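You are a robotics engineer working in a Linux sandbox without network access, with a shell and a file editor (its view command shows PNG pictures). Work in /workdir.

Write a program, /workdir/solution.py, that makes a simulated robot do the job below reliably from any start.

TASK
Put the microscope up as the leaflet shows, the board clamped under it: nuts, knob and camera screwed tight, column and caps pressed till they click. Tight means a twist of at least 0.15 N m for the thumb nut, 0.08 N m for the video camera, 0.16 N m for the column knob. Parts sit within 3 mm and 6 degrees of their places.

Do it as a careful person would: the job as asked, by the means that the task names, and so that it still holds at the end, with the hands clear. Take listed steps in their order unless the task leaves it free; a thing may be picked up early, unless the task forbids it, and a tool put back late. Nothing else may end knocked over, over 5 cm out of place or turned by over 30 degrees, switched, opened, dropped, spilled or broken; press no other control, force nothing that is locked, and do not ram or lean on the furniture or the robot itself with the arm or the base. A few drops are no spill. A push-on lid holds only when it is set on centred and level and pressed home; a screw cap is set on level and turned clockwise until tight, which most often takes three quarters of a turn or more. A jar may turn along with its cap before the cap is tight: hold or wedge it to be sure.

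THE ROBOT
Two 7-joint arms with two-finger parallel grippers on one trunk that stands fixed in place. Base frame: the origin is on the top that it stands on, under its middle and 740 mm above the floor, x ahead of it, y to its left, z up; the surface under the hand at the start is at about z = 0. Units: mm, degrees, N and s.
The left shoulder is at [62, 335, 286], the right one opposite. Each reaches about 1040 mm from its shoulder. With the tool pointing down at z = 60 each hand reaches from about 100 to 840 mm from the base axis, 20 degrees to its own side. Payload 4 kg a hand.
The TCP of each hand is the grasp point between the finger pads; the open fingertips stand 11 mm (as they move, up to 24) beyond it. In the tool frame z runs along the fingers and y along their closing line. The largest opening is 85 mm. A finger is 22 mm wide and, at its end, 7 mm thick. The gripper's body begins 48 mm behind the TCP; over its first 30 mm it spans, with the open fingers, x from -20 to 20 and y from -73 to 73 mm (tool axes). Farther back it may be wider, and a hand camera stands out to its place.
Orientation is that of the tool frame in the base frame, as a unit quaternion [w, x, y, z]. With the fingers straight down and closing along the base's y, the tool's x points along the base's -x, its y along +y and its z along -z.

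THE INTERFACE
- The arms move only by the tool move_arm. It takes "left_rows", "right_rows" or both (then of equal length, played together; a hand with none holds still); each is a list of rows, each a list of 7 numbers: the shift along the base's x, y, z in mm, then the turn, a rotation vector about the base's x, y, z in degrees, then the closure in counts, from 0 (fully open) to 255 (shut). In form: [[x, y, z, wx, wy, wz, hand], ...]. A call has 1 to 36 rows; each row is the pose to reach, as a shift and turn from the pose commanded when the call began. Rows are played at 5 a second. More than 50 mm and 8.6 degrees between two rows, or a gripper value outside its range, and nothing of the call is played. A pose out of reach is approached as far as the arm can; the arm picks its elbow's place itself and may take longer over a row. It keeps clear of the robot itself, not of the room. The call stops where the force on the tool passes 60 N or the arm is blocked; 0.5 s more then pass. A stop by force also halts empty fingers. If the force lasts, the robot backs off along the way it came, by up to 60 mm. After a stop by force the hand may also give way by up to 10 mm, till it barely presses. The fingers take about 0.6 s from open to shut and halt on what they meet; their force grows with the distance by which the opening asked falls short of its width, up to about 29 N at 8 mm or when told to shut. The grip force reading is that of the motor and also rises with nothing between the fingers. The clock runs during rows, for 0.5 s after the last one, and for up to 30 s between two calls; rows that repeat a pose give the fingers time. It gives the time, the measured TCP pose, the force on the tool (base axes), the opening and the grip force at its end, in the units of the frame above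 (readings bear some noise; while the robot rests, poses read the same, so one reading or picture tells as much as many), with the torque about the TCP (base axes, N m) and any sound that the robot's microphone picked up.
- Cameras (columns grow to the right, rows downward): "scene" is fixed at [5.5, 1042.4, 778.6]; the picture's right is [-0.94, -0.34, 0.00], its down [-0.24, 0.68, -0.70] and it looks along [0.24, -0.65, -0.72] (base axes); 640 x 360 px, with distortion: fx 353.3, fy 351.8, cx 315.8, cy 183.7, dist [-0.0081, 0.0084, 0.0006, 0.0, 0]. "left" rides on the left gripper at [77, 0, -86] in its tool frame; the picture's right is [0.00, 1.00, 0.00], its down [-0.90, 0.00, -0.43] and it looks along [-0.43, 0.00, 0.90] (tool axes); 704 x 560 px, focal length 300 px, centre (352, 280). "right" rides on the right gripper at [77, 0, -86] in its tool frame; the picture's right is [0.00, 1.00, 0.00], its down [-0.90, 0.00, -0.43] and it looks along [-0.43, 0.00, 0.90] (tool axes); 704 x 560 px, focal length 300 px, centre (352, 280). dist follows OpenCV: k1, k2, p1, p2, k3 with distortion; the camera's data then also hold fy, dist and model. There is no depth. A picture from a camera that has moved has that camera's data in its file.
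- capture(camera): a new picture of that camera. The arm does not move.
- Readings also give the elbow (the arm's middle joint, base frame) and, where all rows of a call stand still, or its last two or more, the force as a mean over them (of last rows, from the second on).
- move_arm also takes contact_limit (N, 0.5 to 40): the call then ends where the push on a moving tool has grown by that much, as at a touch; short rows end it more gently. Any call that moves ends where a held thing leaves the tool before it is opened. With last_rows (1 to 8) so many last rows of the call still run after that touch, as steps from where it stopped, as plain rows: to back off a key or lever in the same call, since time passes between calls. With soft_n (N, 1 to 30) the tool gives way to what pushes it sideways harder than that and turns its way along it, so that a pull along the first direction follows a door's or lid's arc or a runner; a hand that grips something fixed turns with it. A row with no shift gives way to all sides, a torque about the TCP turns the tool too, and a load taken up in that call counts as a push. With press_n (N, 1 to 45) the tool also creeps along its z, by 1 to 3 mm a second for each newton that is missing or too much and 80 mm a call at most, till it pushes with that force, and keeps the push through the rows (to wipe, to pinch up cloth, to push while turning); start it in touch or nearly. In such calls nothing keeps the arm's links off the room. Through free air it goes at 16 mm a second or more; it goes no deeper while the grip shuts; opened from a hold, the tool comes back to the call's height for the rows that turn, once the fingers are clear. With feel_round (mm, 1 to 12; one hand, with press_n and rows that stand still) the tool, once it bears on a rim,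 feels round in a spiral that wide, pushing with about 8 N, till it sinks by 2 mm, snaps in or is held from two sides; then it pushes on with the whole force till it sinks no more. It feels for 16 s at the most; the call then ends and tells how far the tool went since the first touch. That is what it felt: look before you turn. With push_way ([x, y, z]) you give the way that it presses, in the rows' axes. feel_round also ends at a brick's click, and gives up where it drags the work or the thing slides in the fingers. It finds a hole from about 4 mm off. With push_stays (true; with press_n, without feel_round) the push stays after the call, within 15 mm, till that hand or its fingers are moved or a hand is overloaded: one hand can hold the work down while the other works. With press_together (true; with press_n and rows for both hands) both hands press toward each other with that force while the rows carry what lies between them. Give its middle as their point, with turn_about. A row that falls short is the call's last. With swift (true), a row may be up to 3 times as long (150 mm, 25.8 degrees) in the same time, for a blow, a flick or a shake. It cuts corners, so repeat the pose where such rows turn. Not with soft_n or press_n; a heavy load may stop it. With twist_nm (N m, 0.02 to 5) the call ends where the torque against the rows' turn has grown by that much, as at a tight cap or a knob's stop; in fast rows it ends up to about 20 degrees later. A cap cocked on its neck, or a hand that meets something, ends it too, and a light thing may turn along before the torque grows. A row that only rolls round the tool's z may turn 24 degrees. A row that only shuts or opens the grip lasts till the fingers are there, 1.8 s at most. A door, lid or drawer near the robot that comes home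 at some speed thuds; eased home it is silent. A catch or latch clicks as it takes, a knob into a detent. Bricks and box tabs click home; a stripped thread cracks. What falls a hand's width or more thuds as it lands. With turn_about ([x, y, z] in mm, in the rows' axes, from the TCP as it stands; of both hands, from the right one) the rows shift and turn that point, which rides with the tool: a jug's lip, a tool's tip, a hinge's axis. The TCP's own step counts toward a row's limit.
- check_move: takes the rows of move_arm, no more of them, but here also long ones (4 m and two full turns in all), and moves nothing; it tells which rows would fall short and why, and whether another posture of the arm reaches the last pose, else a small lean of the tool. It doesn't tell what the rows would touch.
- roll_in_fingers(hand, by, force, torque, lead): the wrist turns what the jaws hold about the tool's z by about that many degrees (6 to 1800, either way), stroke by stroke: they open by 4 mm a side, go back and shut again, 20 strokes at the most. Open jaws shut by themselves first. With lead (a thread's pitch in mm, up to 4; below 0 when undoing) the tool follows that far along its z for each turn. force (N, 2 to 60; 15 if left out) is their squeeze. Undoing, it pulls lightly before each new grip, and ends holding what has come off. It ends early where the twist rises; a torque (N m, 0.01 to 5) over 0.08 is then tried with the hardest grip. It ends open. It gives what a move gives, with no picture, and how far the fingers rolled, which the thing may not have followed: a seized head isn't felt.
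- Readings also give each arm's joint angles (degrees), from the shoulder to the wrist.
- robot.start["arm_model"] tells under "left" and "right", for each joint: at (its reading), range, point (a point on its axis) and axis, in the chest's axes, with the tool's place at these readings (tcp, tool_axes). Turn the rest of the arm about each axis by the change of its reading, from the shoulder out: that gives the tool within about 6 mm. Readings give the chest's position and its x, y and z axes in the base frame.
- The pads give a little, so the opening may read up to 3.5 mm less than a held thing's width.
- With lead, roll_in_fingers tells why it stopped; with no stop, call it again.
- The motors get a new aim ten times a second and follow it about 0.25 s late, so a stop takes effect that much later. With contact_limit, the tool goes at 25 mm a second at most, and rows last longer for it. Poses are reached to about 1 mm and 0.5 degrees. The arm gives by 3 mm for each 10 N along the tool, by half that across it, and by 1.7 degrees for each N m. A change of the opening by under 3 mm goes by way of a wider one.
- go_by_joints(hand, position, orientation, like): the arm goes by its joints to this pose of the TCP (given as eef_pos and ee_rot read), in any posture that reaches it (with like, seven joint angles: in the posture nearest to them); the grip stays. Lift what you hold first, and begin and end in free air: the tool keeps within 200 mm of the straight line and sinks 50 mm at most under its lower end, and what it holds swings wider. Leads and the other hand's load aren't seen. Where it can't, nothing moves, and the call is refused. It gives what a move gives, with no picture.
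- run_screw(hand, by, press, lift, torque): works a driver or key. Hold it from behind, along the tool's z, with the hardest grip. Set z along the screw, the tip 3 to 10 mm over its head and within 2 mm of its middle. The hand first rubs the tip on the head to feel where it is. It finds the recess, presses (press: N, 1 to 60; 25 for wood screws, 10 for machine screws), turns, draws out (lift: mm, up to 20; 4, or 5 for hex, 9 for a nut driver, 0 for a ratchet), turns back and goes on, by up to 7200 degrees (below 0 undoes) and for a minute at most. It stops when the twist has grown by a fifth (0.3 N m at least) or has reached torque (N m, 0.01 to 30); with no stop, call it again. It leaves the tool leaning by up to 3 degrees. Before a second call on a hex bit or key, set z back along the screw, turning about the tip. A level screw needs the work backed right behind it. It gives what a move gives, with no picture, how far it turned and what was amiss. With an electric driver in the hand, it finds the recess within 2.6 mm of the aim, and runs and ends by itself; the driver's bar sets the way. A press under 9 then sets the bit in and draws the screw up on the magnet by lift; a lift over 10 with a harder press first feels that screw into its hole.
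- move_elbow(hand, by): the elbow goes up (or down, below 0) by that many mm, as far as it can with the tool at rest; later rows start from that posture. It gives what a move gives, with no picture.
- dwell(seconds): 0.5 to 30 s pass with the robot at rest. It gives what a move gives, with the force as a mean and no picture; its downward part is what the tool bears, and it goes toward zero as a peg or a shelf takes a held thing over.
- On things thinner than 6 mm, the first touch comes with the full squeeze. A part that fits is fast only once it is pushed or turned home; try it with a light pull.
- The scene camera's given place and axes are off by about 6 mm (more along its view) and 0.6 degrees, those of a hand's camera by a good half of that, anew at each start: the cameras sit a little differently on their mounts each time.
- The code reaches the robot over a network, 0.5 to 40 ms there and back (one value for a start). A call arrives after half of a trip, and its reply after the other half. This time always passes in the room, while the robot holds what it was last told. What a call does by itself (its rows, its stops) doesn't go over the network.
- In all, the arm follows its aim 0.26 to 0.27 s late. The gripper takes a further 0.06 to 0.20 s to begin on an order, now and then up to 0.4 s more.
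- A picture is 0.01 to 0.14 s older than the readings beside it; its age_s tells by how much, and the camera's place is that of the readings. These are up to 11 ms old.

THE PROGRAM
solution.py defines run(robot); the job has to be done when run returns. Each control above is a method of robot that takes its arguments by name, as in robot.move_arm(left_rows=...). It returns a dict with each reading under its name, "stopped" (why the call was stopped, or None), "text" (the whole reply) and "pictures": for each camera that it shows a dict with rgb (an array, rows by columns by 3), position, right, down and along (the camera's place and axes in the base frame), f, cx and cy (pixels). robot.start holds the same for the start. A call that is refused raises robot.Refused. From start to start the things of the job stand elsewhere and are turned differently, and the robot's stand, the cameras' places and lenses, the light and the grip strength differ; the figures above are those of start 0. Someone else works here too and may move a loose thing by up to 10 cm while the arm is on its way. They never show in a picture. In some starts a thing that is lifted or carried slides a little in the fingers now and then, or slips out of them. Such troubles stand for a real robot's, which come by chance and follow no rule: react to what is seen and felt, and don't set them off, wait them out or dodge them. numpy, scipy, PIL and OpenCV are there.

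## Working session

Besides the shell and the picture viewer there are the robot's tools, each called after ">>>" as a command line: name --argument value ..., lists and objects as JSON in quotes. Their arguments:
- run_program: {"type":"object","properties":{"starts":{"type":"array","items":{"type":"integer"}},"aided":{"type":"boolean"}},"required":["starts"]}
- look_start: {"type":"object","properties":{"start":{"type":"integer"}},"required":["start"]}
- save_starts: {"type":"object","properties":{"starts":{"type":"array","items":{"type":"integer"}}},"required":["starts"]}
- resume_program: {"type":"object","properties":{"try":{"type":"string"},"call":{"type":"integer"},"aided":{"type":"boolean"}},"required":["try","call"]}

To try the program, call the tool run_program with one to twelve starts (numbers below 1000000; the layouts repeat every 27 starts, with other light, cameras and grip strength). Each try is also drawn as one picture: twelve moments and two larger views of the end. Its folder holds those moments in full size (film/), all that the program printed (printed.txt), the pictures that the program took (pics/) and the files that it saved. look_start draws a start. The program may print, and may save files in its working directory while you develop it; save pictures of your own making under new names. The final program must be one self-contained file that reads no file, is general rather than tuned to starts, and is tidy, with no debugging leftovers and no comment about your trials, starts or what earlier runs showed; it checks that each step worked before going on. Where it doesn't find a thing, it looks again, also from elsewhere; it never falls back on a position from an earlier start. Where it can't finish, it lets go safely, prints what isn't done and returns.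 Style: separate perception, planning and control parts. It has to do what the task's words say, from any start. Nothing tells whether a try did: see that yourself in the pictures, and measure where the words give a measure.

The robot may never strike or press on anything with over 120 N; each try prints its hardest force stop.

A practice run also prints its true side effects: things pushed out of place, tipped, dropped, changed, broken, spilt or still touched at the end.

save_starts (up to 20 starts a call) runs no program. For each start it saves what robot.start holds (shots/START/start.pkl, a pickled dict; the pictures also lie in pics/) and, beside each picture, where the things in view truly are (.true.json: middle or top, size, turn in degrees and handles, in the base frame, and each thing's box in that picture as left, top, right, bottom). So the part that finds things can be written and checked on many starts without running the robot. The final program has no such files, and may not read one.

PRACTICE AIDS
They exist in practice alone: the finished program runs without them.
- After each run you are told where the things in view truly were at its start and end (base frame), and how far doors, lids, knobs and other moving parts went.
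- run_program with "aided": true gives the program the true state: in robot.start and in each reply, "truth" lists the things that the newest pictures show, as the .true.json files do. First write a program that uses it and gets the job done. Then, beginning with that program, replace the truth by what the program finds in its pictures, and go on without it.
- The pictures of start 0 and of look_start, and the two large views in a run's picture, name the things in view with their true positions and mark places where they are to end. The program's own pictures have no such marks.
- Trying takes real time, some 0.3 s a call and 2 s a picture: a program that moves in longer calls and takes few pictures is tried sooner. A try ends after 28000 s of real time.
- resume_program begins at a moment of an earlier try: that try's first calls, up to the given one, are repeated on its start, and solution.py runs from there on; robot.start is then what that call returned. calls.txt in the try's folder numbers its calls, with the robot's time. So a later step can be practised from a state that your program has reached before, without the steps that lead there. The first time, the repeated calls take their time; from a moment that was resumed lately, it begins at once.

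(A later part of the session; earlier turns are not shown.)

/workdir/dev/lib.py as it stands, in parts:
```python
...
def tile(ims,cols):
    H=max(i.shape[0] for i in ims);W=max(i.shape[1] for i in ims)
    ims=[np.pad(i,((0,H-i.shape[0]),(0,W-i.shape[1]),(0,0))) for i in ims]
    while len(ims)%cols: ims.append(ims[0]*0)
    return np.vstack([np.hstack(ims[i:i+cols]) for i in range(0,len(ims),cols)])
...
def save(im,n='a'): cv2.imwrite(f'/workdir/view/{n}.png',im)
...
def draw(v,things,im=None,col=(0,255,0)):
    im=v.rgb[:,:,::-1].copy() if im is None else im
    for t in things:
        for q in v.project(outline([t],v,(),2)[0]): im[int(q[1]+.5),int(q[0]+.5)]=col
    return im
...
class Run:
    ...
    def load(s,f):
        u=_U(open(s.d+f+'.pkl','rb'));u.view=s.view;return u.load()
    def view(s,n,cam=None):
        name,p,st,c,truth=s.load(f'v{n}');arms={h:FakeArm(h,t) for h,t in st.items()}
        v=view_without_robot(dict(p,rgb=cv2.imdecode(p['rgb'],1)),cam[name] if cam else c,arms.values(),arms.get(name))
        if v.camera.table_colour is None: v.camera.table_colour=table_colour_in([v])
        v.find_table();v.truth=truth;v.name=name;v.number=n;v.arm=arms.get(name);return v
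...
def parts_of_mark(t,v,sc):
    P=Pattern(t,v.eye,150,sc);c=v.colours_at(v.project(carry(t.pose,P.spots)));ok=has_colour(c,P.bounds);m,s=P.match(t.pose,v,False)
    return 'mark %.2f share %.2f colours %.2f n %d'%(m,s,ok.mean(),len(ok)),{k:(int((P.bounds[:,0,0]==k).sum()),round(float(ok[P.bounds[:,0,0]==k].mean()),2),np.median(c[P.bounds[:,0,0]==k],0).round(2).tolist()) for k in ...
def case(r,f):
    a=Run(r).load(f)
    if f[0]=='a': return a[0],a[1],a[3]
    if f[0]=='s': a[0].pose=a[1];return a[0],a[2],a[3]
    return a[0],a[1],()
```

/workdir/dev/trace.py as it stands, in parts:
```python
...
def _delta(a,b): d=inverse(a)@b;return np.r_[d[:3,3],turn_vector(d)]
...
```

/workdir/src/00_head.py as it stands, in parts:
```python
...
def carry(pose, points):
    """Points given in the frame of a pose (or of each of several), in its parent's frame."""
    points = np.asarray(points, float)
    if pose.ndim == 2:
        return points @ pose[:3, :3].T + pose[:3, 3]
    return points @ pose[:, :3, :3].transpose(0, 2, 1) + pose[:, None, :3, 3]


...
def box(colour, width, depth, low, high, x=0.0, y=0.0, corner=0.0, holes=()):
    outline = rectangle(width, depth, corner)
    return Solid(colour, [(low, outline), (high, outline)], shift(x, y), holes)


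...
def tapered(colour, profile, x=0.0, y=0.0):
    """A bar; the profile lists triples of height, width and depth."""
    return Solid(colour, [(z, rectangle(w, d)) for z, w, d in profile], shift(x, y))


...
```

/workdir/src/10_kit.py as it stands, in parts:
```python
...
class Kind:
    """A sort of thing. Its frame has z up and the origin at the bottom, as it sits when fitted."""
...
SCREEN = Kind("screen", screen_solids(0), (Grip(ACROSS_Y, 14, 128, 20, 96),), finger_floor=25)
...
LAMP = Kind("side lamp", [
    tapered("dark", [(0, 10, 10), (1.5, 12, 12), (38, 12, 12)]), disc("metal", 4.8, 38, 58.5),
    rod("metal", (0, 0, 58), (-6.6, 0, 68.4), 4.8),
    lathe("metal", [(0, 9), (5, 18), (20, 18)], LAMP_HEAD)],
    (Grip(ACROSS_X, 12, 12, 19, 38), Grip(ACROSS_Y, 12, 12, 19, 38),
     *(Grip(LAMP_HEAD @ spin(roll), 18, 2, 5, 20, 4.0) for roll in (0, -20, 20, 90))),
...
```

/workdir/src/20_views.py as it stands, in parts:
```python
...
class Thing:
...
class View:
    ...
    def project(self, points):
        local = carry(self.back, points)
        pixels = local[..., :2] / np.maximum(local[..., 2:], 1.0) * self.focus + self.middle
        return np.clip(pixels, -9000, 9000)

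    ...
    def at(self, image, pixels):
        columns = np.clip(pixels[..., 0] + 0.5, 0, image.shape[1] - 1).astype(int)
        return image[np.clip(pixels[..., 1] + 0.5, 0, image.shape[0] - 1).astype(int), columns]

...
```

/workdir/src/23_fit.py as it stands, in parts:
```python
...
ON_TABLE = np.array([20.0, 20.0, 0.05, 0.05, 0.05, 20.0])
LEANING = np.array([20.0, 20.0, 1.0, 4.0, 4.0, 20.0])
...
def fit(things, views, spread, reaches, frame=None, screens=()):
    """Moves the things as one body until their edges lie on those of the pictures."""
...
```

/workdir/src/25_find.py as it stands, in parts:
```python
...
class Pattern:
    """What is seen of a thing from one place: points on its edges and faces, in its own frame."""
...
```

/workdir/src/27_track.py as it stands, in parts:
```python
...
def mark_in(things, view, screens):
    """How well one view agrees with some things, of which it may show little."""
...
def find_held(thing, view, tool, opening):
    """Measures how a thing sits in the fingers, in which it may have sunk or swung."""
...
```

```bash
cd /workdir && ./lg 034_start227 985 1036 170; python -c "
exec(open('dev/lib.py').read())
ims=[cv2.imread('runs/034_start227/film/'+n) for n in ('09_1556s.png','10_1919s.png')]
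print(ims[0].shape)
R=Run('034_start227')
ims+=[cv2.resize(R.view(n).rgb[:,:,::-1],None,fx=.8,fy=.8) for n in (85,86)]
save(tile(ims,2))"
```

```text
 #985 1826 l J -> [470.3 -222.2 189.4] F [0.2 0.2 -0.1] Tz 0.02 op 12.0 g34 q3 0 
 #986 1827 l J -> [471.1 -220.4 101.5] F [-0.4 0 -1] Tz 0.03 op 12.0 g35 q3 -1 
 held v84 side lamp True marks 0.51 0.52 0.51 0.52 delta [0.1 -0.6 0.4 -1.2 -0.2 -0.3]
 exact rack [-0.1 1 0 -0.1 0 -0.3]
 #988 1828 l 2x[0.6 1.8 -21.5 1.3 0.1 0 255] -> [471.7 -218.2 79.8] F [-0.6 0.2 0.9] Tz 0.00 op 12.0 g35 q3 0 
 #989 1830 l 4x[0 -0.4 -14.8 -0.1 0.4 0 255] conta=3.5 -> [470.7 -218.4 64] F [-0.7 0.2 0.1] Tz 0.03 op 12.0 g35 q3 0 
 #990 1830 l 1x[0.7 -0.1 0.6 -0.2 -0.1 0 255] -> [471.8 -219.4 67] F [-0.4 1 0.2] Tz 0.02 op 12.0 g35 q3 0 
 #991 1831 l 1x[-0.1 0.5 -1.3 -0.1 -0.1 0 255] -> [471.9 -219.1 65.2] F [0.9 -0.7 -0.3] Tz 0.00 op 12.0 g35 q3 0 
 #992 1832 l 1x[-0.1 0.3 -0.2 0.1 -0.2 -0.1 255] -> [471.9 -219.2 65.3] F [-1 -0.4 0.4] Tz 0.05 op 12.0 g35 q3 0 
 #993 1833 l 1x[-0.1 0.4 -0.2 0.1 -0.2 0 255] -> [471.2 -218.2 64.6] F [0.5 -0.8 -1] Tz 0.00 op 12.0 g35 q3 0 
 #994 1833 l 1x[0.3 -0.2 0.2 -0.1 0.3 0 255] -> [472.1 -218.7 64.6] F [-0.3 -0.1 -0.8] Tz -0.01 op 12.0 g35 q3 0 
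 #995 1836 l 9x[0 0 -10.6 0 0 0 255] conta=3.5 -> [472.4 -218.5 53.5] F [0.1 -0.2 0.4] Tz 0.00 op 12.0 g36 q3 0 
 #996 1836 l 2x[0 0 -4 0 0 0 255] conta=3.5 -> [472.2 -218.6 49.8] F [0 -0.6 -0.8] Tz 0.02 op 12.0 g35 q3 0 
 #997 1839 l 11x[0 0 -12.3 0 0 0 255] conta=3.5 -> [472.3 -218.9 44.7] F [-0.3 -1 0.9] Tz -0.03 op 12.0 g35 q3 0 TOUCH 
 lowered side lamp to 1.2 side [0.6 -0.3]
 #998 1840 l 6x[0 0 0 0 0 0 255] press=1.0 -> [472.3 -218.8 44.8] F [0 -0.1 0.7] Tz 0.00 op 12.0 g35 q3 0 
 #999 1842 l 1x[0 0 0 0 0 0 171] -> [472.2 -218.8 44.6] F [-0.6 -0.9 -0.9] Tz -0.01 op 27.8 g0 q3 0 
 #1000 1844 l 9x[-0.7 62.9 30.6 0 0 0 171] -> [470.2 -155.3 73.7] F [0.3 -0.1 -0.1] Tz 0.01 op 27.8 g0 q3 2 
== right side lamp call 1000 t 1844 cpu 131
 PLAN right side lamp VIA [268.8 4.2 14] left cost 10.8 w 12 z [0 0 -100] tip [0 0 22.5] from [463 -238.2 43.9] 17s
 #1001 1862 l 1x[0 0 0 0 0 0 0] -> [470.2 -155.7 73.6] F [0.3 -0.7 -0.1] Tz 0.01 op 85.0 g0 q3 2 
 #1002 1864 l J -> [469.3 -157.3 189.4] F [0.6 -0.4 0.1] Tz 0.02 op 85.0 g0 q3 0 
 #1003 1870 l J -> [371.9 -237 183.5] F [0.1 0.3 -0.4] Tz -0.02 op 85.0 g0 q3 -2 
 #1004 1875 l J -> [461.7 -228.7 189.6] F [0.1 -0.1 -0.2] Tz 0.01 op 85.0 g0 q3 1 
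 #1005 1876 l J -> [470.9 -238.2 120.9] F [-0.1 0.2 0.2] Tz 0.01 op 85.0 g0 q3 1 
 sits v85 side lamp True marks 0.49 0.36 0.36 delta [0.5 0.2 0 1.7 -4.1 -2]
 again v85 side lamp True marks delta [0.5 0.2 0 1.7 -4.1 -2]
 #1007 1878 l 1x[0 0 0 0 0 0 171] -> [470.8 -238.7 121] F [0.4 0.1 -0.1] Tz 0.01 op 28.4 g0 q3 1 
 #1008 1879 l 1x[-6.1 -2.3 -7.7 2 -4.2 -2 171] -> [464.3 -239.9 114.3] F [0.4 -0.2 0.3] Tz 0.02 op 28.4 g0 q3 3 
 #1009 1882 l 15x[4.5 0.5 -58.8 -0.3 0.3 0.1 171] conta=3.5 -> [469.4 -240.9 55.2] F [0.4 -0.3 0] Tz -0.01 op 28.4 g0 q3 3 
 #1010 1883 l 1x[-0.4 1 0.2 0 0 -0.1 171] -> [468.4 -240.5 55.1] F [-1.2 0.2 -0.6] Tz -0.01 op 28.4 g0 q3 3 
 #1011 1884 l 1x[0.3 0.7 0.3 0.1 0 0 171] -> [468.8 -239.7 55.6] F [0.7 -0.6 0.6] Tz 0.01 op 28.4 g0 q3 3 
 #1012 1885 l 4x[0.3 0.4 -4.1 0.1 -0.1 0 171] conta=3.5 -> [468.8 -238.5 51.3] F [-0.4 -0.7 -0.1] Tz 0.03 op 28.4 g0 q3 3 
 #1013 1886 l 1x[0 0 0 0 0 0 255] -> [468.9 -238.8 51.4] F [1.2 -1 0.2] Tz 0.08 op 12.0 g35 q3 3 
 #1014 1890 l 15x[0 0 58 0 0 0 255] conta=9.0 -> [469.8 -237.2 108.8] F [0.4 0.4 -3.2] Tz 0.01 op 12.0 g35 q3 3 
 #1015 1891 l J -> [451.9 -213.6 248.8] F [0 0 -3.3] Tz -0.03 op 12.0 g35 q3 3 
 #1016 1897 l J -> [266.1 2 251.3] F [-0.1 -0.1 -0.1] Tz 0.01 op 12.0 g35 q3 0 
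 #1017 1898 l J -> [268 2.8 119.3] F [0 0.6 0.7] Tz -0.05 op 12.0 g35 q3 0 
 held v86 side lamp True marks 0.35 0.35 0.29 0.35 delta [-1.4 0.1 1.1 0.2 2.6 0]
 measure v86 foot True marks 0.32 delta [0.6 1.1 0 0 0 -0.2]
 #1019 1900 l 2x[2.2 -0.1 -23 2.6 0.2 -0.1 255] -> [270.5 3 96.3] F [-0.4 0.1 -0.5] Tz -0.01 op 12.0 g35 q3 1 
 #1020 1901 l 4x[-0.3 -0.3 -15 0.1 -0.4 -0.1 255] conta=3.5 -> [269.1 3.2 89.5] F [0.6 0.1 1.8] Tz 0.02 op 12.0 g35 q3 1 TOUCH 
 #1021 1902 l 17x[0 0 -19.2 0 0 0 255] conta=3.5 -> [269 3.4 89.5] F [-0.1 1.2 0.3] Tz 0.01 op 12.0 g35 q3 1 TOUCH 
 #1022 1919 l 6x[0 0 0 0 0 0 255] press=8.0 feel_=4 -> [267.2 3.5 83.6] F [0.4 4.3 7.3] Tz -0.01 op 12.0 g35 q3 3 
 #1023 1921 l 6x[0 0 0 0 0 0 255] press=1.0 -> [268.2 2.3 86.8] F [1.5 1 2.2] Tz 0.01 op 12.0 g34 q3 3 
 #1024 1922 l 14x[0 0 -16.5 0 0 0 255] conta=3.5 -> [266.7 1.7 86.3] F [0.3 0.9 0.5] Tz -0.03 op 12.0 g35 q3 2 TOUCH 
 #1025 1934 l 6x[0 0 0 0 0 0 255] press=8.0 feel_=4 -> [263.1 3.3 76.5] F [-1.3 -0.1 -0.3] Tz 0.02 op 12.0 g35 q3 4 it sank and bears again, or is held from two sides; th
 #1026 1936 l 6x[0 0 0 0 0 0 255] press=1.0 -> [263.2 3.2 76.5] F [0.4 0.3 0.8] Tz 0.02 op 12.0 g35 q3 4 
 #1027 1937 l 6x[0 0 -6.2 0 0 0 255] conta=3.5 -> [263.1 3.4 76.5] F [-0.1 0.8 1] Tz 0.00 op 12.0 g34 q3 4 TOUCH 
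 #1028 1948 l 6x[0 0 0 0 0 0 255] press=8.0 feel_=4 -> [269 1.8 64.2] F [0.1 -0.4 1.6] Tz 0.01 op 12.0 g35 q3 4 it sank and bears again, or is held from two sides; the co
 #1029 1950 l 6x[0 0 0 0 0 0 255] press=1.0 -> [269 1.9 64.3] F [-0.5 0.3 1.4] Tz 0.00 op 12.0 g35 q3 4 
 #1030 1951 l 9x[0 0 -10.5 0 0 0 255] conta=3.5 -> [269 1.8 64.3] F [1.1 0.6 0.1] Tz 0.02 op 12.0 g35 q3 4 TOUCH 
 #1031 1953 l 6x[0 0 0 0 0 0 255] press=8.0 -> [269 1.7 63.8] F [-1 1.5 10] Tz -0.03 op 12.0 g35 q3 4 
 #1032 1955 l 6x[0 0 0 0 0 0 255] press=1.0 -> [269 1.8 64.2] F [0.5 0.2 1.4] Tz -0.02 op 12.0 g35 q3 4 
 lowered side lamp to 4.4 side [-1.2 -0.9]
 #1033 1956 l 6x[0 0 0 0 0 0 255] press=1.0 -> [269 1.9 64.2] F [-0.4 0.5 2.1] Tz -0.02 op 12.0 g35 q3 4 
 #1034 1958 l 1x[0 0 0 0 0 0 171] -> [269.2 1.8 63.7] F [0.8 0.5 2.1] Tz 0.04 op 28.1 g1 q3 4 
 #1035 1960 l 9x[-1.3 -1.9 70 0 0 0 171] -> [267.7 -0.6 134] F [0.3 -0.3 0.2] Tz -0.02 op 28.1 g0 q3 6 
== right side lamp call 1035 t 1960 cpu 149
 PLAN right side lamp left cost 6.6 w 18 z [-11 28 -95] tip [-24.8 4.2 47.5] from [270.2 -5.4 53.3] 2s
 #1036 1964 l 1x[0 0 0 0 0 0 0] -> [267.8 -0.6 133.6] F [0.8 -0.5 0.2] Tz -0.01 op 85.2 g0 q3 6 
(400, 640, 3)
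```

View /workdir/view/a.png

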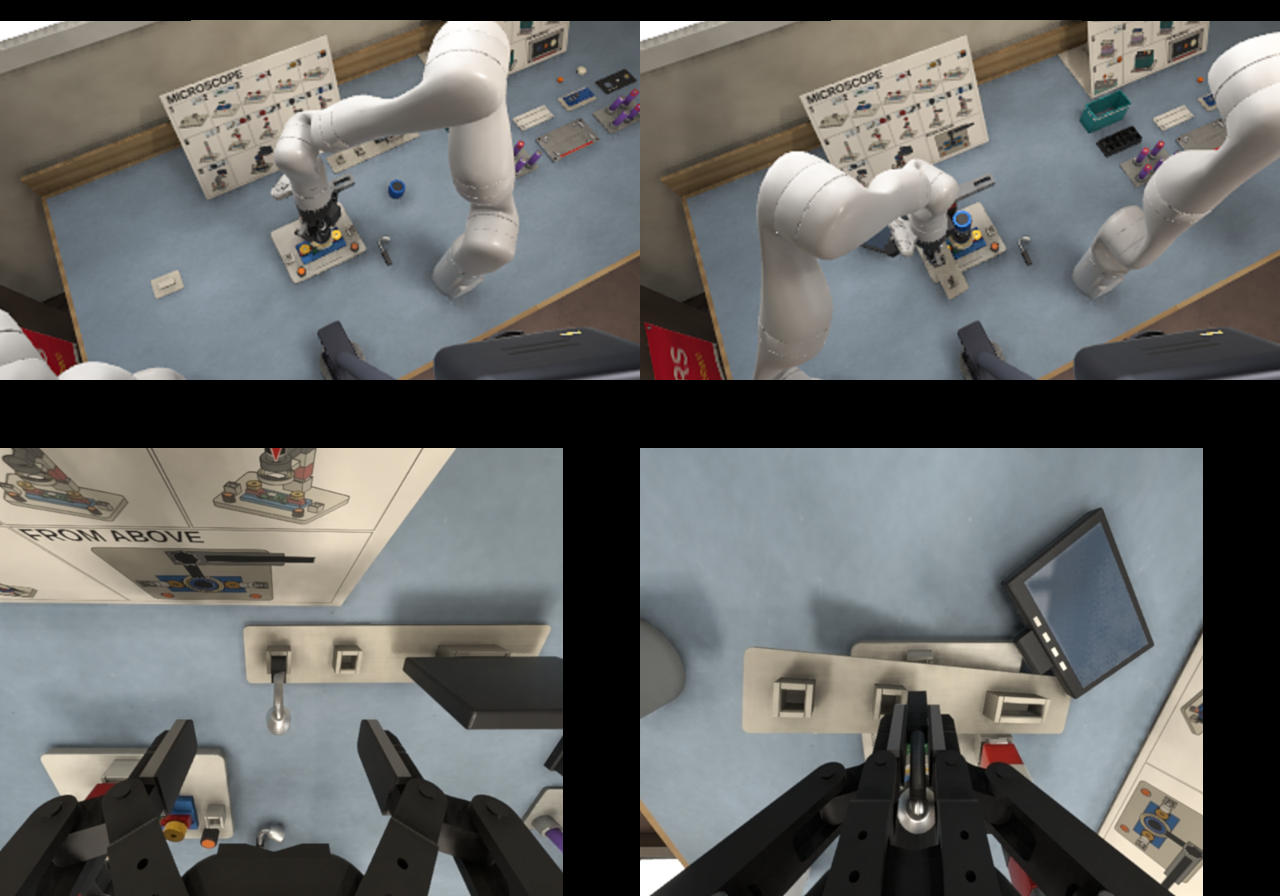

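```bash
cd /workdir && cat > /tmp/w.py <<'E'
import re,glob,collections,numpy as np
W=collections.defaultdict(list)
for f in sorted(glob.glob('runs/03*/log.txt')):
    step=None;acc=[];free=[];frm=''
    for l in open(f):
        if l.startswith('=='):
            if acc: W[step].append((np.mean(acc),f[5:17],frm))
            step=l[3:].split(' call')[0].replace('left ','').replace('right ','');acc=[]
        if 'PLAN' in l: frm=l.split('from')[1].split(']')[0].split()[-1]
        m=re.search(r' J .*F \[(.*?)\].* g(\d+)',l)
        if m: (acc if int(m[2])>15 else free).append(float(m[1].split()[2]))
    W['free'].append((np.mean(free),'',''));W['freesd'].append((np.std(free),'',''))
for k,v in W.items():
    a=np.array([x[0] for x in v]);print(k,len(a),'%.2f %.2f min %.2f'%(np.median(a),a.std(),a.min()))
print([(round(a,1),b) for a,b,c in W['side lamp'] if 40<float(c)<48])
E
python /tmp/w.py; grep -h -B1 -A1 " 3x\[0. 0. 0. 0. 0. 0\| 3x\[ 0. 0. 0. " runs/034*/log.txt | head -5; python -c "
exec(open('dev/lib.py').read())
t,v,sc=case('034_start240','again46');P=Pattern(t,v.eye,150,sc);px=v.at(v.rgb,v.project(carry(t.pose,P.spots)));print(px[::6],parts_of_mark(t,v,sc))
for r in LAMP.rests: print(r[2])
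for r in SCREEN.rests: print('s',r[2])
"; ./sm 034_start223 "== left side lamp" | grep -v "^==" | head -40; cat dev/plan0.py
```

```text
stage plate 23 -0.80 0.35 min -1.30
logic board 19 -0.20 0.38 min -0.80
board clamp 39 -0.10 0.42 min -1.30
thumb nut 37 -0.40 0.50 min -1.40
dimmer cap 34 0.16 0.31 min -0.50
column 18 -1.80 0.30 min -2.30
lower spacer 17 -0.45 0.48 min -1.40
ring light 17 -0.50 0.22 min -0.93
lens arm 18 -0.90 0.46 min -1.70
upper spacer 18 -0.60 0.36 min -1.00
screen bracket 19 -0.77 0.39 min -1.30
column knob 18 -0.27 0.41 min -0.80
zoom lens 17 -1.40 0.35 min -2.10
video camera 17 -0.93 0.33 min -1.47
side lamp 70 -0.30 0.34 min -0.90
free 20 nan nan min nan
freesd 20 nan nan min nan
screen 8 -1.50 0.35 min -2.30
[(np.float64(-0.1), '030_start108'), (np.float64(-0.1), '030_start110'), (np.float64(-0.7), '030_start112'), (np.float64(-0.5), '030_start112'), (np.float64(1.4), '030_start113'), (np.float64(-0.7), '030_start117'), (np.float64(-0.9), '034_start227'), (np.float64(-0.5), '034_start230'), (np.float64(-0.2), '034_start231'), (np.float64(0.1), '034_start239'), (np.float64(-0.4), '034_start242')]
[[ 37  26  17]
 [ 34  23  14]
 [ 39  24   9]
 [ 44  28   5]
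 [ 43  27   6]
 [ 61  41  12]
 [ 51  31   4]
 [255 251 205]
 [255 250 209]
 [255 252 206]
 [255 251 202]
 [253 241 211]
 [254 250 201]
 [255 251 208]
 [255 250 204]
 [255 250 205]
 [255 251 204]
 [255 250 202]
 [254 249 203]
 [253 249 200]
 [255 251 203]
 [255 250 201]
 [255 252 203]
 [255 251 203]] ('mark 0.16 share 1.00 colours 0.22 n 139', {-1.3: (139, 0.22, [0.99, 0.06, -0.2])})
[-0.02 -1.    0.04  6.07]
[0.92 0.   0.39 4.96]
[-0.99  0.   -0.17 12.46]
[-0.02  1.    0.04  6.07]
s [ 0. -1.  0.  7.]
s [0.34 0.   0.94 6.83]
s [ 1.  0.  0. 64.]
s [ 0.  0. -1. 96.]
s [-1.  0.  0. 64.]
s [0. 0. 1. 0.]
s [-0.34  0.    0.94  6.83]
s [0.  1.  0.  7.2]
 PLAN left side lamp left cost 9.7 w 12 z [0 -82 -57] tip [0 4 31.2] from [508.5 -156.2 8] 0s
 again v128 side lamp True marks 0.54 0.04 0.54 delta [0.1 -0.4 -0.8 -0.8 0.4 1.4]
 held v129 side lamp False marks 0.00 0.06 0.04 0.02 delta [0 0 0 0 0 0]
 held v130 side lamp False marks 0.00 0.06 0.08 0.06 delta [0 0 0 0 0 -0]
 measure v130 foot True marks 0.61 0.09 delta [0.3 0.3 0 0 0 0.2]
 lowered side lamp to 0.0 side [1.1 0.6]
 measure v131 foot True marks 0.60 0.10 delta [0.2 0.8 0 0 0 -0.1]
 sits v131 side lamp False marks 0.23 0.10 0.08 delta [0 1 0.6 -1.3 -0.3 0.5]
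left side lamp: the part isn't to be seen in its place
 fallen v135 x4 0.39 [545 164 82] [-10 -2 -0]; 0.34 [545 165 77] [-10 0 -2]; 36s
 fallen v139 x4 0.29 [233 180 28] [-10 2 -1]; 0.21 [531 -12 15] [-9 -5 0]; 8s
 fallen v143 x4 0.58 [455 -136 106] [0 -10 1]; 0.52 [454 -134 111] [0 -10 0]; 32s
 SEEK side lamp [233.2 19.4 53.4] v143 (array([455.4, -136.4, 106.3]), array([0 , -1 , 0.1]))
 PLAN left side lamp VIA [469.5 -110.8 4.5] right cost 11.2 w 12 z [0 71 -71] tip [0 -0.4 29.8] from [455.4 -136.4 106.3] 7s
 again v144 side lamp False marks 0.04 0.01 delta [0 0 0 0 0 0]
left side lamp: the part is no longer where it was seen
 fallen v148 x4 0.32 [232 22 51] [1 0 10]; 0.32 [519 -734 22] [0 10 0]; 16s
 fallen v152 x4 0.40 [367 -378 44] [-10 -2 -0]; 0.30 [232 21 52] [0 0 10]; 29s
 SEEK side lamp [455.4 -136.4 106.3] v152 (array([366.7, -378 , 44]), array([-1 , -0.2, -0]))
 PLAN left side lamp VIA [469.5 -110.8 4.5] right cost 19.1 w 18 z [88 28 -38] tip [-15.2 1.4 61.7] from [366.7 -378 44] 10s
 again v153 side lamp False marks 0.03 0.02 delta [0 0 0 0 0 -0]
left side lamp: the part is no longer where it was seen
 fallen v157 x4 0.34 [335 -770 15] [-10 1 -3]; 0.31 [337 -771 14] [-10 0 -2]; 12s
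 fallen v161 x4 0.37 [236 -428 8] [0 10 0]; 0.38 [250 -443 15] [-10 1 -2]; 6s
 SEEK side lamp [366.7 -378 44] v161 (array([235.9, -427.8, 7.8]), array([-0., 1., 0]))
left side lamp: no hand can bring the part to its place
 PLAN screen right cost 0.8 w 14 z [0 0 -100] tip [0 0 38] from [459.1 -220.4 61] 1s
 again v162 screen True marks 0.88 0.89 0.88 delta [-2.7 -1.2 -0.6 -0.2 1.6 -0.2]
 held v163 screen True marks 0.85 0.84 0.82 0.83 delta [1.7 0.3 -8.2 0.5 -2.4 -0.1]
 held v164 screen True marks 0.81 0.81 0.82 0.84 delta [1.6 0.4 -7.5 0.6 -2.2 -0]
 measure v164 foot True marks 0.40 0.11 0.16 delta [-1.1 -1.8 0 0 0 0.1]
 held v165 screen True marks 0.83 0.77 0.84 0.81 delta [0.6 0 -1.9 -0.1 -0.6 -0]
 measure v165 foot True marks 0.43 0.16 0.00 delta [0.2 -0.1 0 0 0 -0.2]
 exact screen bracket [0 0 0 0 0 -0]
 lowered screen to -5.1 side [-0.5 0.1]
 held v166 screen True marks 0.83 0.84 0.81 0.81 delta [0.1 0 -0.6 -0.1 -0.1 -0]
 measure v166 foot True marks 0.42 0.00 0.14 delta [0.4 0 0 0 0 0.1]
 exact screen bracket [0 0 0 0 0 -0]
 lowered screen to -6.5 side [0.2 0.3]
 held v167 screen True marks 0.83 0.80 0.85 0.81 delta [0 0 0 0 0 -0]
exec(open('/workdir/dev/lib.py').read())
def room_of(s):
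    for d in sorted(glob.glob('runs/*_start*'),reverse=True):
        if int(d.split('start')[1])%27==s and int(d[5:8])>=29 and glob.glob(d+'/rec/state*'):
            R=Run(d[5:]);r=R.state(0)
            if not r[2]: return r[0]
    T,_,tb=load_found(s,0);fr=[t for t in T if t.kind is FULL_RACK][0];T.remove(fr)
    T+=[Thing(RACK,fr.pose),Thing(SCREEN,fr.pose@SCREEN_IN_RACK),Thing(ROBOT_STAND,np.eye(4))]+[Thing(BOARD_STAND,t.pose@shift(z=-12)) for t in T if t.kind is BOARD]
    return Room(tb,T,tb.clutter[tb.clutter[:,2]>10],True)
def plan_all(s,room,verbose):
    foot=[t for t in room.things if t.kind is FOOT][0];hosts={FOOT:foot};done=[];line=[];T0=time.process_time()
    for ph in PHASES:
        goals=[Berth(st.kind,st.place,hosts[st.host],st.travel,st) for st in ph]
        for n in range(8):
            if not goals: break
            t0=time.process_time();parts=[t for t in room.things if t.kind in [g.kind for g in goals] and t not in done]
            tr=next(filter(None,(plan_transfer(room,{'left':0,'right':0},[t for t in parts if t.kind is g.kind],g) for g in goals)),None);dt=time.process_time()-t0
            if not tr:
                line.append(f'{goals[0].step.name} NONE {dt:.0f}s');part=[t for t in parts if t.kind is goals[0].kind][0];goal=goals[0]
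            else:
                part=tr.part;goal=tr.goal;put=Approach(Obstacles(room,tr.hand,without=[part]),tr.goal).best_stance(tr.grasp,is_flipped(tr.take.joints))
                a=part.pose@tr.take.likeness@tr.grasp.tool;b=tr.goal.pose@put.likeness@tr.grasp.tool
                txt='%s %s %.1f=%.1f+%.1f+%.1f w%.0f tilt %.0f/%.0f'%(goal.step.name if goal.step else part.kind.name+' VIA '+(goal.host.kind.name if goal.host else ''),tr.hand[0],tr.cost,tr.grasp.cost,tr.take.cost,put.cost,tr.grasp.width,np.degrees(np.arcsin(a[2,0])),np.degrees(np.arcsin(b[2,0])))+(' str %d'%put.stroke if goal.thread else '')+' %.1fs'%dt
                ob=Obstacles(room,tr.hand);f=is_flipped(tr.take.joints);J=lambda t:posture(tr.hand,t,f);P=carry(inverse(tr.grasp.tool),part.kind.skin[0]);load=np.insert(P[thinned(P,12.0)],3,8.0,axis=1)
                r1=Router(ob,PARKED[0],J(a@shift(z=-STAND_OFF)),tr.take.opening).route();ob=Obstacles(room,tr.hand,without=[part])
                r2=Router(ob,J(shift(z=tr.source.travel+HOVER)@a),J(shift(z=goal.travel+HOVER)@b),tr.grasp.width,load).route()
                part.pose=goal.pose;r3=Router(Obstacles(room,tr.hand),J(b@shift(z=-STAND_OFF)),PARKED[0],put.opening).route()
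                if None in [r and 1 for r in (r1,r2,r3)]: line.append('NOROUTE %s %s'%([r is not None for r in (r1,r2,r3)],txt))
                if verbose: print(txt,'tip',carry(tr.grasp.tool,(0,0,fingertip(tr.grasp.width))).round(1),'op',tr.take.opening,put.opening)
                if tr.cost>10 or not goal.step or dt>15 or (goal.thread and put.stroke<100): line.append(txt if part.kind is not LAMP else 'L%.0f'%tr.cost+'h'*(tr.grasp.width>15)+'v'*(not goal.step))
            part.pose=goal.pose
            if goal.step:
                if goal.thread: part.pose=part.pose@shift(z=-goal.thread.run)
                goals.remove(goal);done.append(part);hosts[part.kind]=part
    print(s,'%.0fs'%(time.process_time()-T0),' | '.join(line),flush=True)
if __name__=='__main__':
    for s in map(int,sys.argv[1:]): plan_all(s,room_of(s),len(sys.argv)==2)
numpy/_core/fromnumeric.py:3860: RuntimeWarning: Mean of empty slice.
  return _methods._mean(a, axis=axis, dtype=dtype,
numpy/_core/_methods.py:144: RuntimeWarning: invalid value encountered in scalar divide
  ret = ret.dtype.type(ret / rcount)
numpy/_core/_methods.py:222: RuntimeWarning: Degrees of freedom <= 0 for slice
  ret = _var(a, axis=axis, dtype=dtype, out=out, ddof=ddof,
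numpy/_core/_methods.py:180: RuntimeWarning: invalid value encountered in divide
  arrmean = um.true_divide(arrmean, div, out=arrmean,
numpy/_core/_methods.py:214: RuntimeWarning: invalid value encountered in scalar divide
  ret = ret.dtype.type(ret / rcount)
```

```bash
cd /workdir && python - <<'E'
exec(open('dev/lib.py').read())
seen=set()
for f in glob.glob('shots/[0-3]/pics/*.true.json'):
    d=json.load(open(f))
    for t in (d['things'] if 'things' in d else d['truth']):
        if ('screen' in t['name'] or 'rack' in t['name']) and t['name'] not in seen: seen.add(t['name']);print(t)
t,v,_=case('034_start223','held163');a=draw(v,[t]);find_held(t,v,*Run('034_start223').load('held163')[2:]);a=draw(v,[t],a,(0,0,255))
t2,v2,_=case('034_start223','again162')
save(tile([(255*(a/255.)**.6).astype(np.uint8),(255*(draw(v2,[t2])/255.)**.6).astype(np.uint8)],2))
E
grep -h "lowered screen to\|held v[0-9]* screen True" runs/03[0-4]*/log.txt | grep -v bracket | sed 's/marks.*delta//; s/  */ /g' | head -30
```

```text
{'name': 'screen bracket', 'centre': [566.0, -228.0, 10.0], 'size': [134.0, 28.0, 20.0], 'yaw': -45.0, 'tilt': 0, 'foot_top_z': [0.0, 20.0], 'box': [345, 93, 383, 124]}
{'name': 'small screen', 'centre': [705.0, -257.0, 55.0], 'size': [128.0, 14.0, 96.0], 'yaw': -47.0, 'tilt': 0, 'foot_top_z': [7.0, 103.0], 'box': [362, 45, 400, 81]}
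 held v101 screen True [ 0.8 0. -4.6 0. -1.3 0.1]
 lowered screen to -2.2 side [0.1 0.3]
 held v95 screen True [-1.3 0.2 -4.2 0.2 1.8 -0.4]
 lowered screen to -3.2 side [0.6 0.3]
 held v141 screen True [-1.2 -0. -1.4 -0.1 1.7 -0.2]
 lowered screen to -2.0 side [-0.4 0.4]
 held v89 screen True [-1.3 -0.2 -3.2 -0.2 1.8 0.2]
 lowered screen to -1.5 side [0.5 0.4]
 held v114 screen True [-1. 0.1 -2.4 -0. 1.7 -0.6]
 lowered screen to -1.5 side [-0.1 -0.5]
 held v163 screen True [ 1.7 0.3 -8.2 0.5 -2.4 -0.1]
 held v164 screen True [ 1.6 0.4 -7.5 0.6 -2.2 -0. ]
 held v165 screen True [ 0.6 -0. -1.9 -0.1 -0.6 -0. ]
 lowered screen to -5.1 side [-0.5 0.1]
 held v166 screen True [ 0.1 -0. -0.6 -0.1 -0.1 -0. ]
 lowered screen to -6.5 side [0.2 0.3]
 held v167 screen True [-0. 0. -0. 0. 0. -0.]
 lowered screen to -6.8 side [-0.4 -0.1]
 held v168 screen True [-0.1 -0. -2.6 -0. 0. 0. ]
 lowered screen to -4.3 side [ 0.1 -0.5]
 held v170 screen True [-0.4 0.4 -3.1 0.4 0.2 -0.1]
 lowered screen to -2.9 side [-0.3 0. ]
 held v173 screen True [ -0.7 0. -17.6 0.1 1.6 -0.1]
 held v174 screen True [ -0.8 -0.1 -21. -0.1 1.7 0.1]
 held v175 screen True [-0. 0. -0.2 0.1 0. 0. ]
 lowered screen to -5.4 side [ 0.3 -0.1]
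 held v176 screen True [-0. 0.1 0.1 0.1 0. -0.1]
 lowered screen to -5.6 side [0.1 0.6]
 held v177 screen True [-0. 0. -0. 0. 0. -0.1]
 lowered screen to -5.9 side [0.6 0.2]
```

View /workdir/view/a.png

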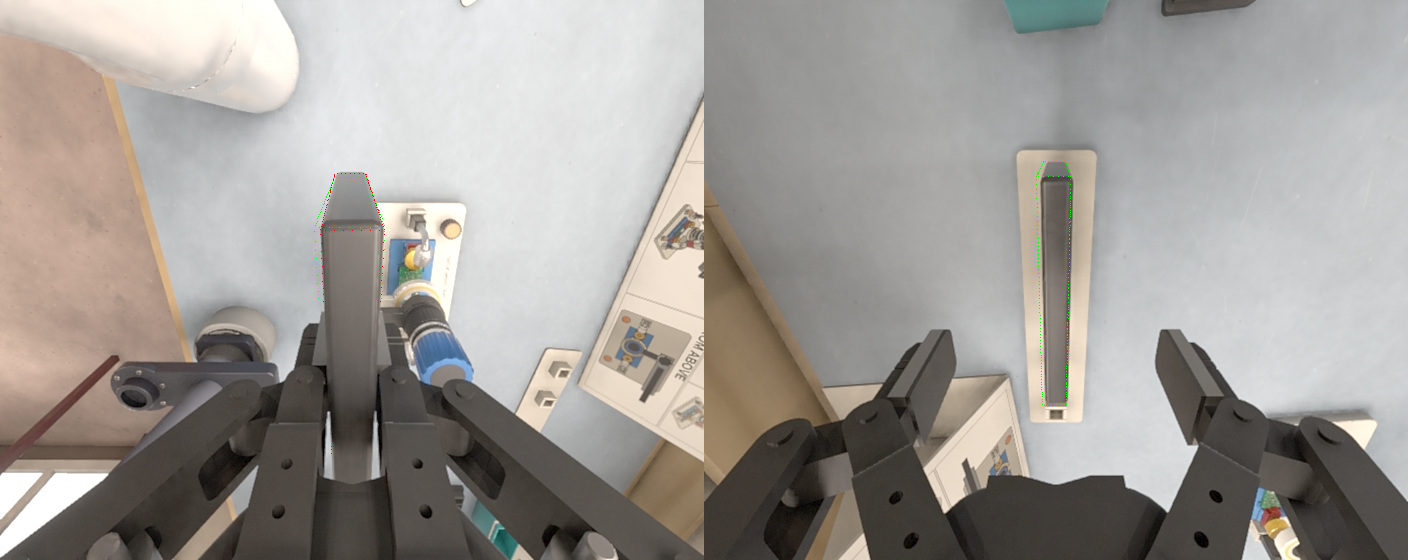

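```bash
cd /workdir && sed -n '/^class Solid/,$p' src/00_head.py; cat > /tmp/s.py <<'E'
exec(open('dev/lib.py').read())
import re
cases=[]
for f in sorted(glob.glob('runs/03[0-4]*/log.txt')):
    m=re.search(r'again v(\d+) screen True.*?held v(\d+) screen True',open(f).read(),re.S)
    if m: cases.append((Run(f.split('/')[1]).load('again'+m[1]),Run(f.split('/')[1]).load('held'+m[2])))
print(re.findall(r'op ([\d.]+) g3',open(f).read())[-3:])
for th,y,b in ((14,0,.01),(13,0,.01),(14,0,1),(13,0,1),(13,.5,1),(13,.5,1.5),(14,0,2),(13.4,.3,1.5),(13.4,.3,2)):
    K=Kind('screen',[box("dark",40,10,0,16),tapered("dark",[(16,128-2*b,th-2*b),(16+b,128,th),(96-b,128,th),(96,128-2*b,th-2*b)],0,y),box("glass",116,.4,22,90,y=y-th/2)]);out=[];o2=[];mk=[]
    for a,h in cases:
        t=Thing(K,a[0].pose);fit([t],[a[1]],ON_TABLE,(10,5));fit([t],[a[1]],LEANING,(3,2));o2.append(_delta(a[0].pose,t.pose))
        t=Thing(K,h[0].pose);find_held(t,*h[1:]);out.append(_delta(h[0].pose,t.pose));mk.append(mark_in([t],h[1],()))
    print(th,y,b,np.array(out)[:,2].round(1),'again',np.median(np.abs(o2),0),np.median(mk).round(2))
E
python /tmp/s.py
```

```text
class Solid:
    """A convex body, lofted through outlines at rising heights, less some convex holes."""

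    def __init__(self, colour, levels, pose=np.eye(4), holes=()):
        self.colour, self.pose, self.holes = colour, pose, holes
        local = np.array([np.c_[outline, np.full(len(outline), z)] for z, outline in levels])
        low, high = local.min((0, 1)), local.max((0, 1))
        self.middle, self.half = pose @ shift(*(low + high) / 2), (high - low) / 2
        self.round = local.shape[1] > 16
        rings = carry(pose, local)
        onward = np.roll(rings, -1, 1)
        sides = unit(np.cross((onward - rings)[:-1], rings[1:] - rings[:-1]))
        lid = np.broadcast_to(pose[:3, 2], sides[:1].shape)
        faces = np.concatenate([-lid, sides, lid])
        self.rings, self.sides = rings, sides
        self.normals = np.vstack([sides.reshape(-1, 3), -pose[:3, 2], pose[:3, 2]])
        on_faces = np.vstack([rings[:-1].reshape(-1, 3), rings[0, 0], rings[-1, 0]])
        self.offsets = np.sum(self.normals * on_faces, 1)
        level_edges = np.stack([rings, onward, faces[:-1], faces[1:]], 2)
        rising_edges = np.stack([rings[:-1], rings[1:], np.roll(sides, 1, 1), sides], 2)
        own = np.concatenate([level_edges, rising_edges]).reshape(-1, 4, 3)
        # Each edge: its two ends and the outward normals of the two faces that meet in it.
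        self.edges = np.concatenate([own] + [hole.edges_as_hole() for hole in holes])

    def edges_as_hole(self):
        edges = self.edges.copy()
        walls = np.abs(edges[:, 2:] @ self.pose[:3, 2]) < 0.99
        edges[:, 2:][walls] *= -1
        return edges

    def skin(self, spacing):
        """Points all over the surface, and the outward normal at each."""
        quads = [(below[k - 1], below[k], above[k - 1], above[k], normals[k - 1])
                 for below, above, normals in zip(self.rings, self.rings[1:], self.sides)
                 for k in range(len(normals))]
        for ring, normal in zip(self.rings[[0, -1]], self.normals[-2:]):
            quads += [(ring[k - 1], ring[k], ring.mean(0), ring.mean(0), normal)
                      for k in range(len(ring))]
        points, normals = [], []
        for a, b, c, d, normal in quads:
            across = int(max(length(b - a), length(d - c)) / spacing) + 2
            along = int(max(length(c - a), length(d - b)) / spacing) + 2
            patch = np.linspace(np.linspace(a, b, across), np.linspace(c, d, across), along)
            points.append(patch.reshape(-1, 3))
            normals.append(np.tile(normal, (across * along, 1)))
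        points, normals = np.concatenate(points), np.concatenate(normals)
        kept = self.depth_of(points - 0.05 * normals) > -0.03
        return points[kept], normals[kept]

    def depth_of(self, points, filled=False):
        """How deep points lie inside the body (below zero outside), its holes filled or not."""
        depth = (self.offsets - points @ self.normals.T).min(1)
        for hole in () if filled else self.holes:
            depth = np.minimum(depth, -hole.depth_of(points))
        return depth

    def span(self, eye, rays, grown):
        """The shares of each ray from the eye at which it enters and leaves the outer body."""
        rate = rays @ self.normals.T
        rate[np.abs(rate) < 1e-9] = 1e-9
        share = (self.offsets + grown - self.normals @ eye) / rate
        return (np.where(rate < 0, share, 0.0).max(1),
                np.minimum(np.where(rate > 0, share, 1.0).min(1), 1.0))

    def hides(self, eye, rays):
        """Which rays from the eye pass through the body before they end."""
        hidden = np.zeros(len(rays), bool)
        to_middle = self.middle[:3, 3] - eye
        passing = to_middle @ to_middle - (rays @ to_middle) ** 2 / np.sum(rays * rays, 1)
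        near = np.flatnonzero(passing < self.half @ self.half)
        if len(near):
            enter, leave = self.span(eye, rays[near], -0.15)
            blocked = enter < leave
            for hole in self.holes:
                hole_enter, hole_leave = hole.span(eye, rays[near], 0.15)
                blocked &= ~((hole_enter <= enter) & (hole_leave >= leave))
            hidden[near] = blocked
        return hidden


def box(colour, width, depth, low, high, x=0.0, y=0.0, corner=0.0, holes=()):
    outline = rectangle(width, depth, corner)
    return Solid(colour, [(low, outline), (high, outline)], shift(x, y), holes)


def lathe(colour, profile, pose=np.eye(4), holes=()):
    """A round body; the profile lists pairs of height and diameter."""
    return Solid(colour, [(z, circle(diameter)) for z, diameter in profile], pose, holes)


def disc(colour, diameter, low, high, x=0.0, y=0.0, holes=()):
    return lathe(colour, [(low, diameter), (high, diameter)], shift(x, y), holes)


def tapered(colour, profile, x=0.0, y=0.0):
    """A bar; the profile lists triples of height, width and depth."""
    return Solid(colour, [(z, rectangle(w, d)) for z, w, d in profile], shift(x, y))


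def rod(colour, start, end, diameter):
    way = np.subtract(end, start)
    lean = unit(np.cross(Z, way)) * angle_between(Z, way)
    return lathe(colour, [(0, diameter), (length(way), diameter)], shift(*start) @ turn(lean))
[]
14 0 0.01 [ -4.6  -4.2  -0.3  -2.4  -2.4  -8.5 -15.3  -5.   -2.7 -19.5   1.1  -0.5] again [1.11 0.78 0.91 0.76 0.3  0.2 ] 0.71
13 0 0.01 [-0.4  0.3 -0.4  0.7  0.2 -2.8  0.3 -1.8  0.9  0.6  1.5  2.9] again [0.69 1.19 0.39 0.57 0.18 0.1 ] 0.86
14 0 1 [ -3.8  -1.4  -2.8  -1.4  -2.5 -16.  -16.1  -4.   -0.6 -10.7  -0.3   0.5] again [1.48 1.12 0.49 0.92 0.47 0.17] 0.73
13 0 1 [ 0.5 -0.7  0.2  0.7 -3.  -1.8 -0.2 -0.  -0.8 -0.4  0.4  2.4] again [1.06 0.91 0.47 0.35 0.35 0.16] 0.79
13 0.5 1 [ 0.5 -8.4  0.8  0.7 -1.8 -2.  -0.3 -1.1 -0.  -0.4  0.1  4.3] again [1.01 1.66 0.48 0.3  0.31 0.16] 0.76
13 0.5 1.5 [ 1.8  0.9  0.5  0.8  1.1 -2.2 -0.2 -0.8  0.5 -0.2  1.   1.8] again [0.81 1.55 0.68 0.44 0.08 0.25] 0.76
14 0 2 [-2.6 -0.8 -3.4 -0.5 -3.  -4.5 -0.8 -4.7 -0.1 -0.2  0.4  1.5] again [0.75 1.44 0.29 1.07 0.15 0.19] 0.65
13.4 0.3 1.5 [-1.  -1.  -0.1 -0.7 -0.3 -3.4  0.1 -0.8 -1.4 -4.2  1.2  2.9] again [0.89 1.91 0.27 0.75 0.12 0.07] 0.72
13.4 0.3 2 [-0.5 -2.  -0.9 -1.8 -0.8 -3.  -1.2 -2.1  1.3 -0.4 -1.9  3.4] again [0.7  2.33 0.43 0.82 0.07 0.1 ] 0.72
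```

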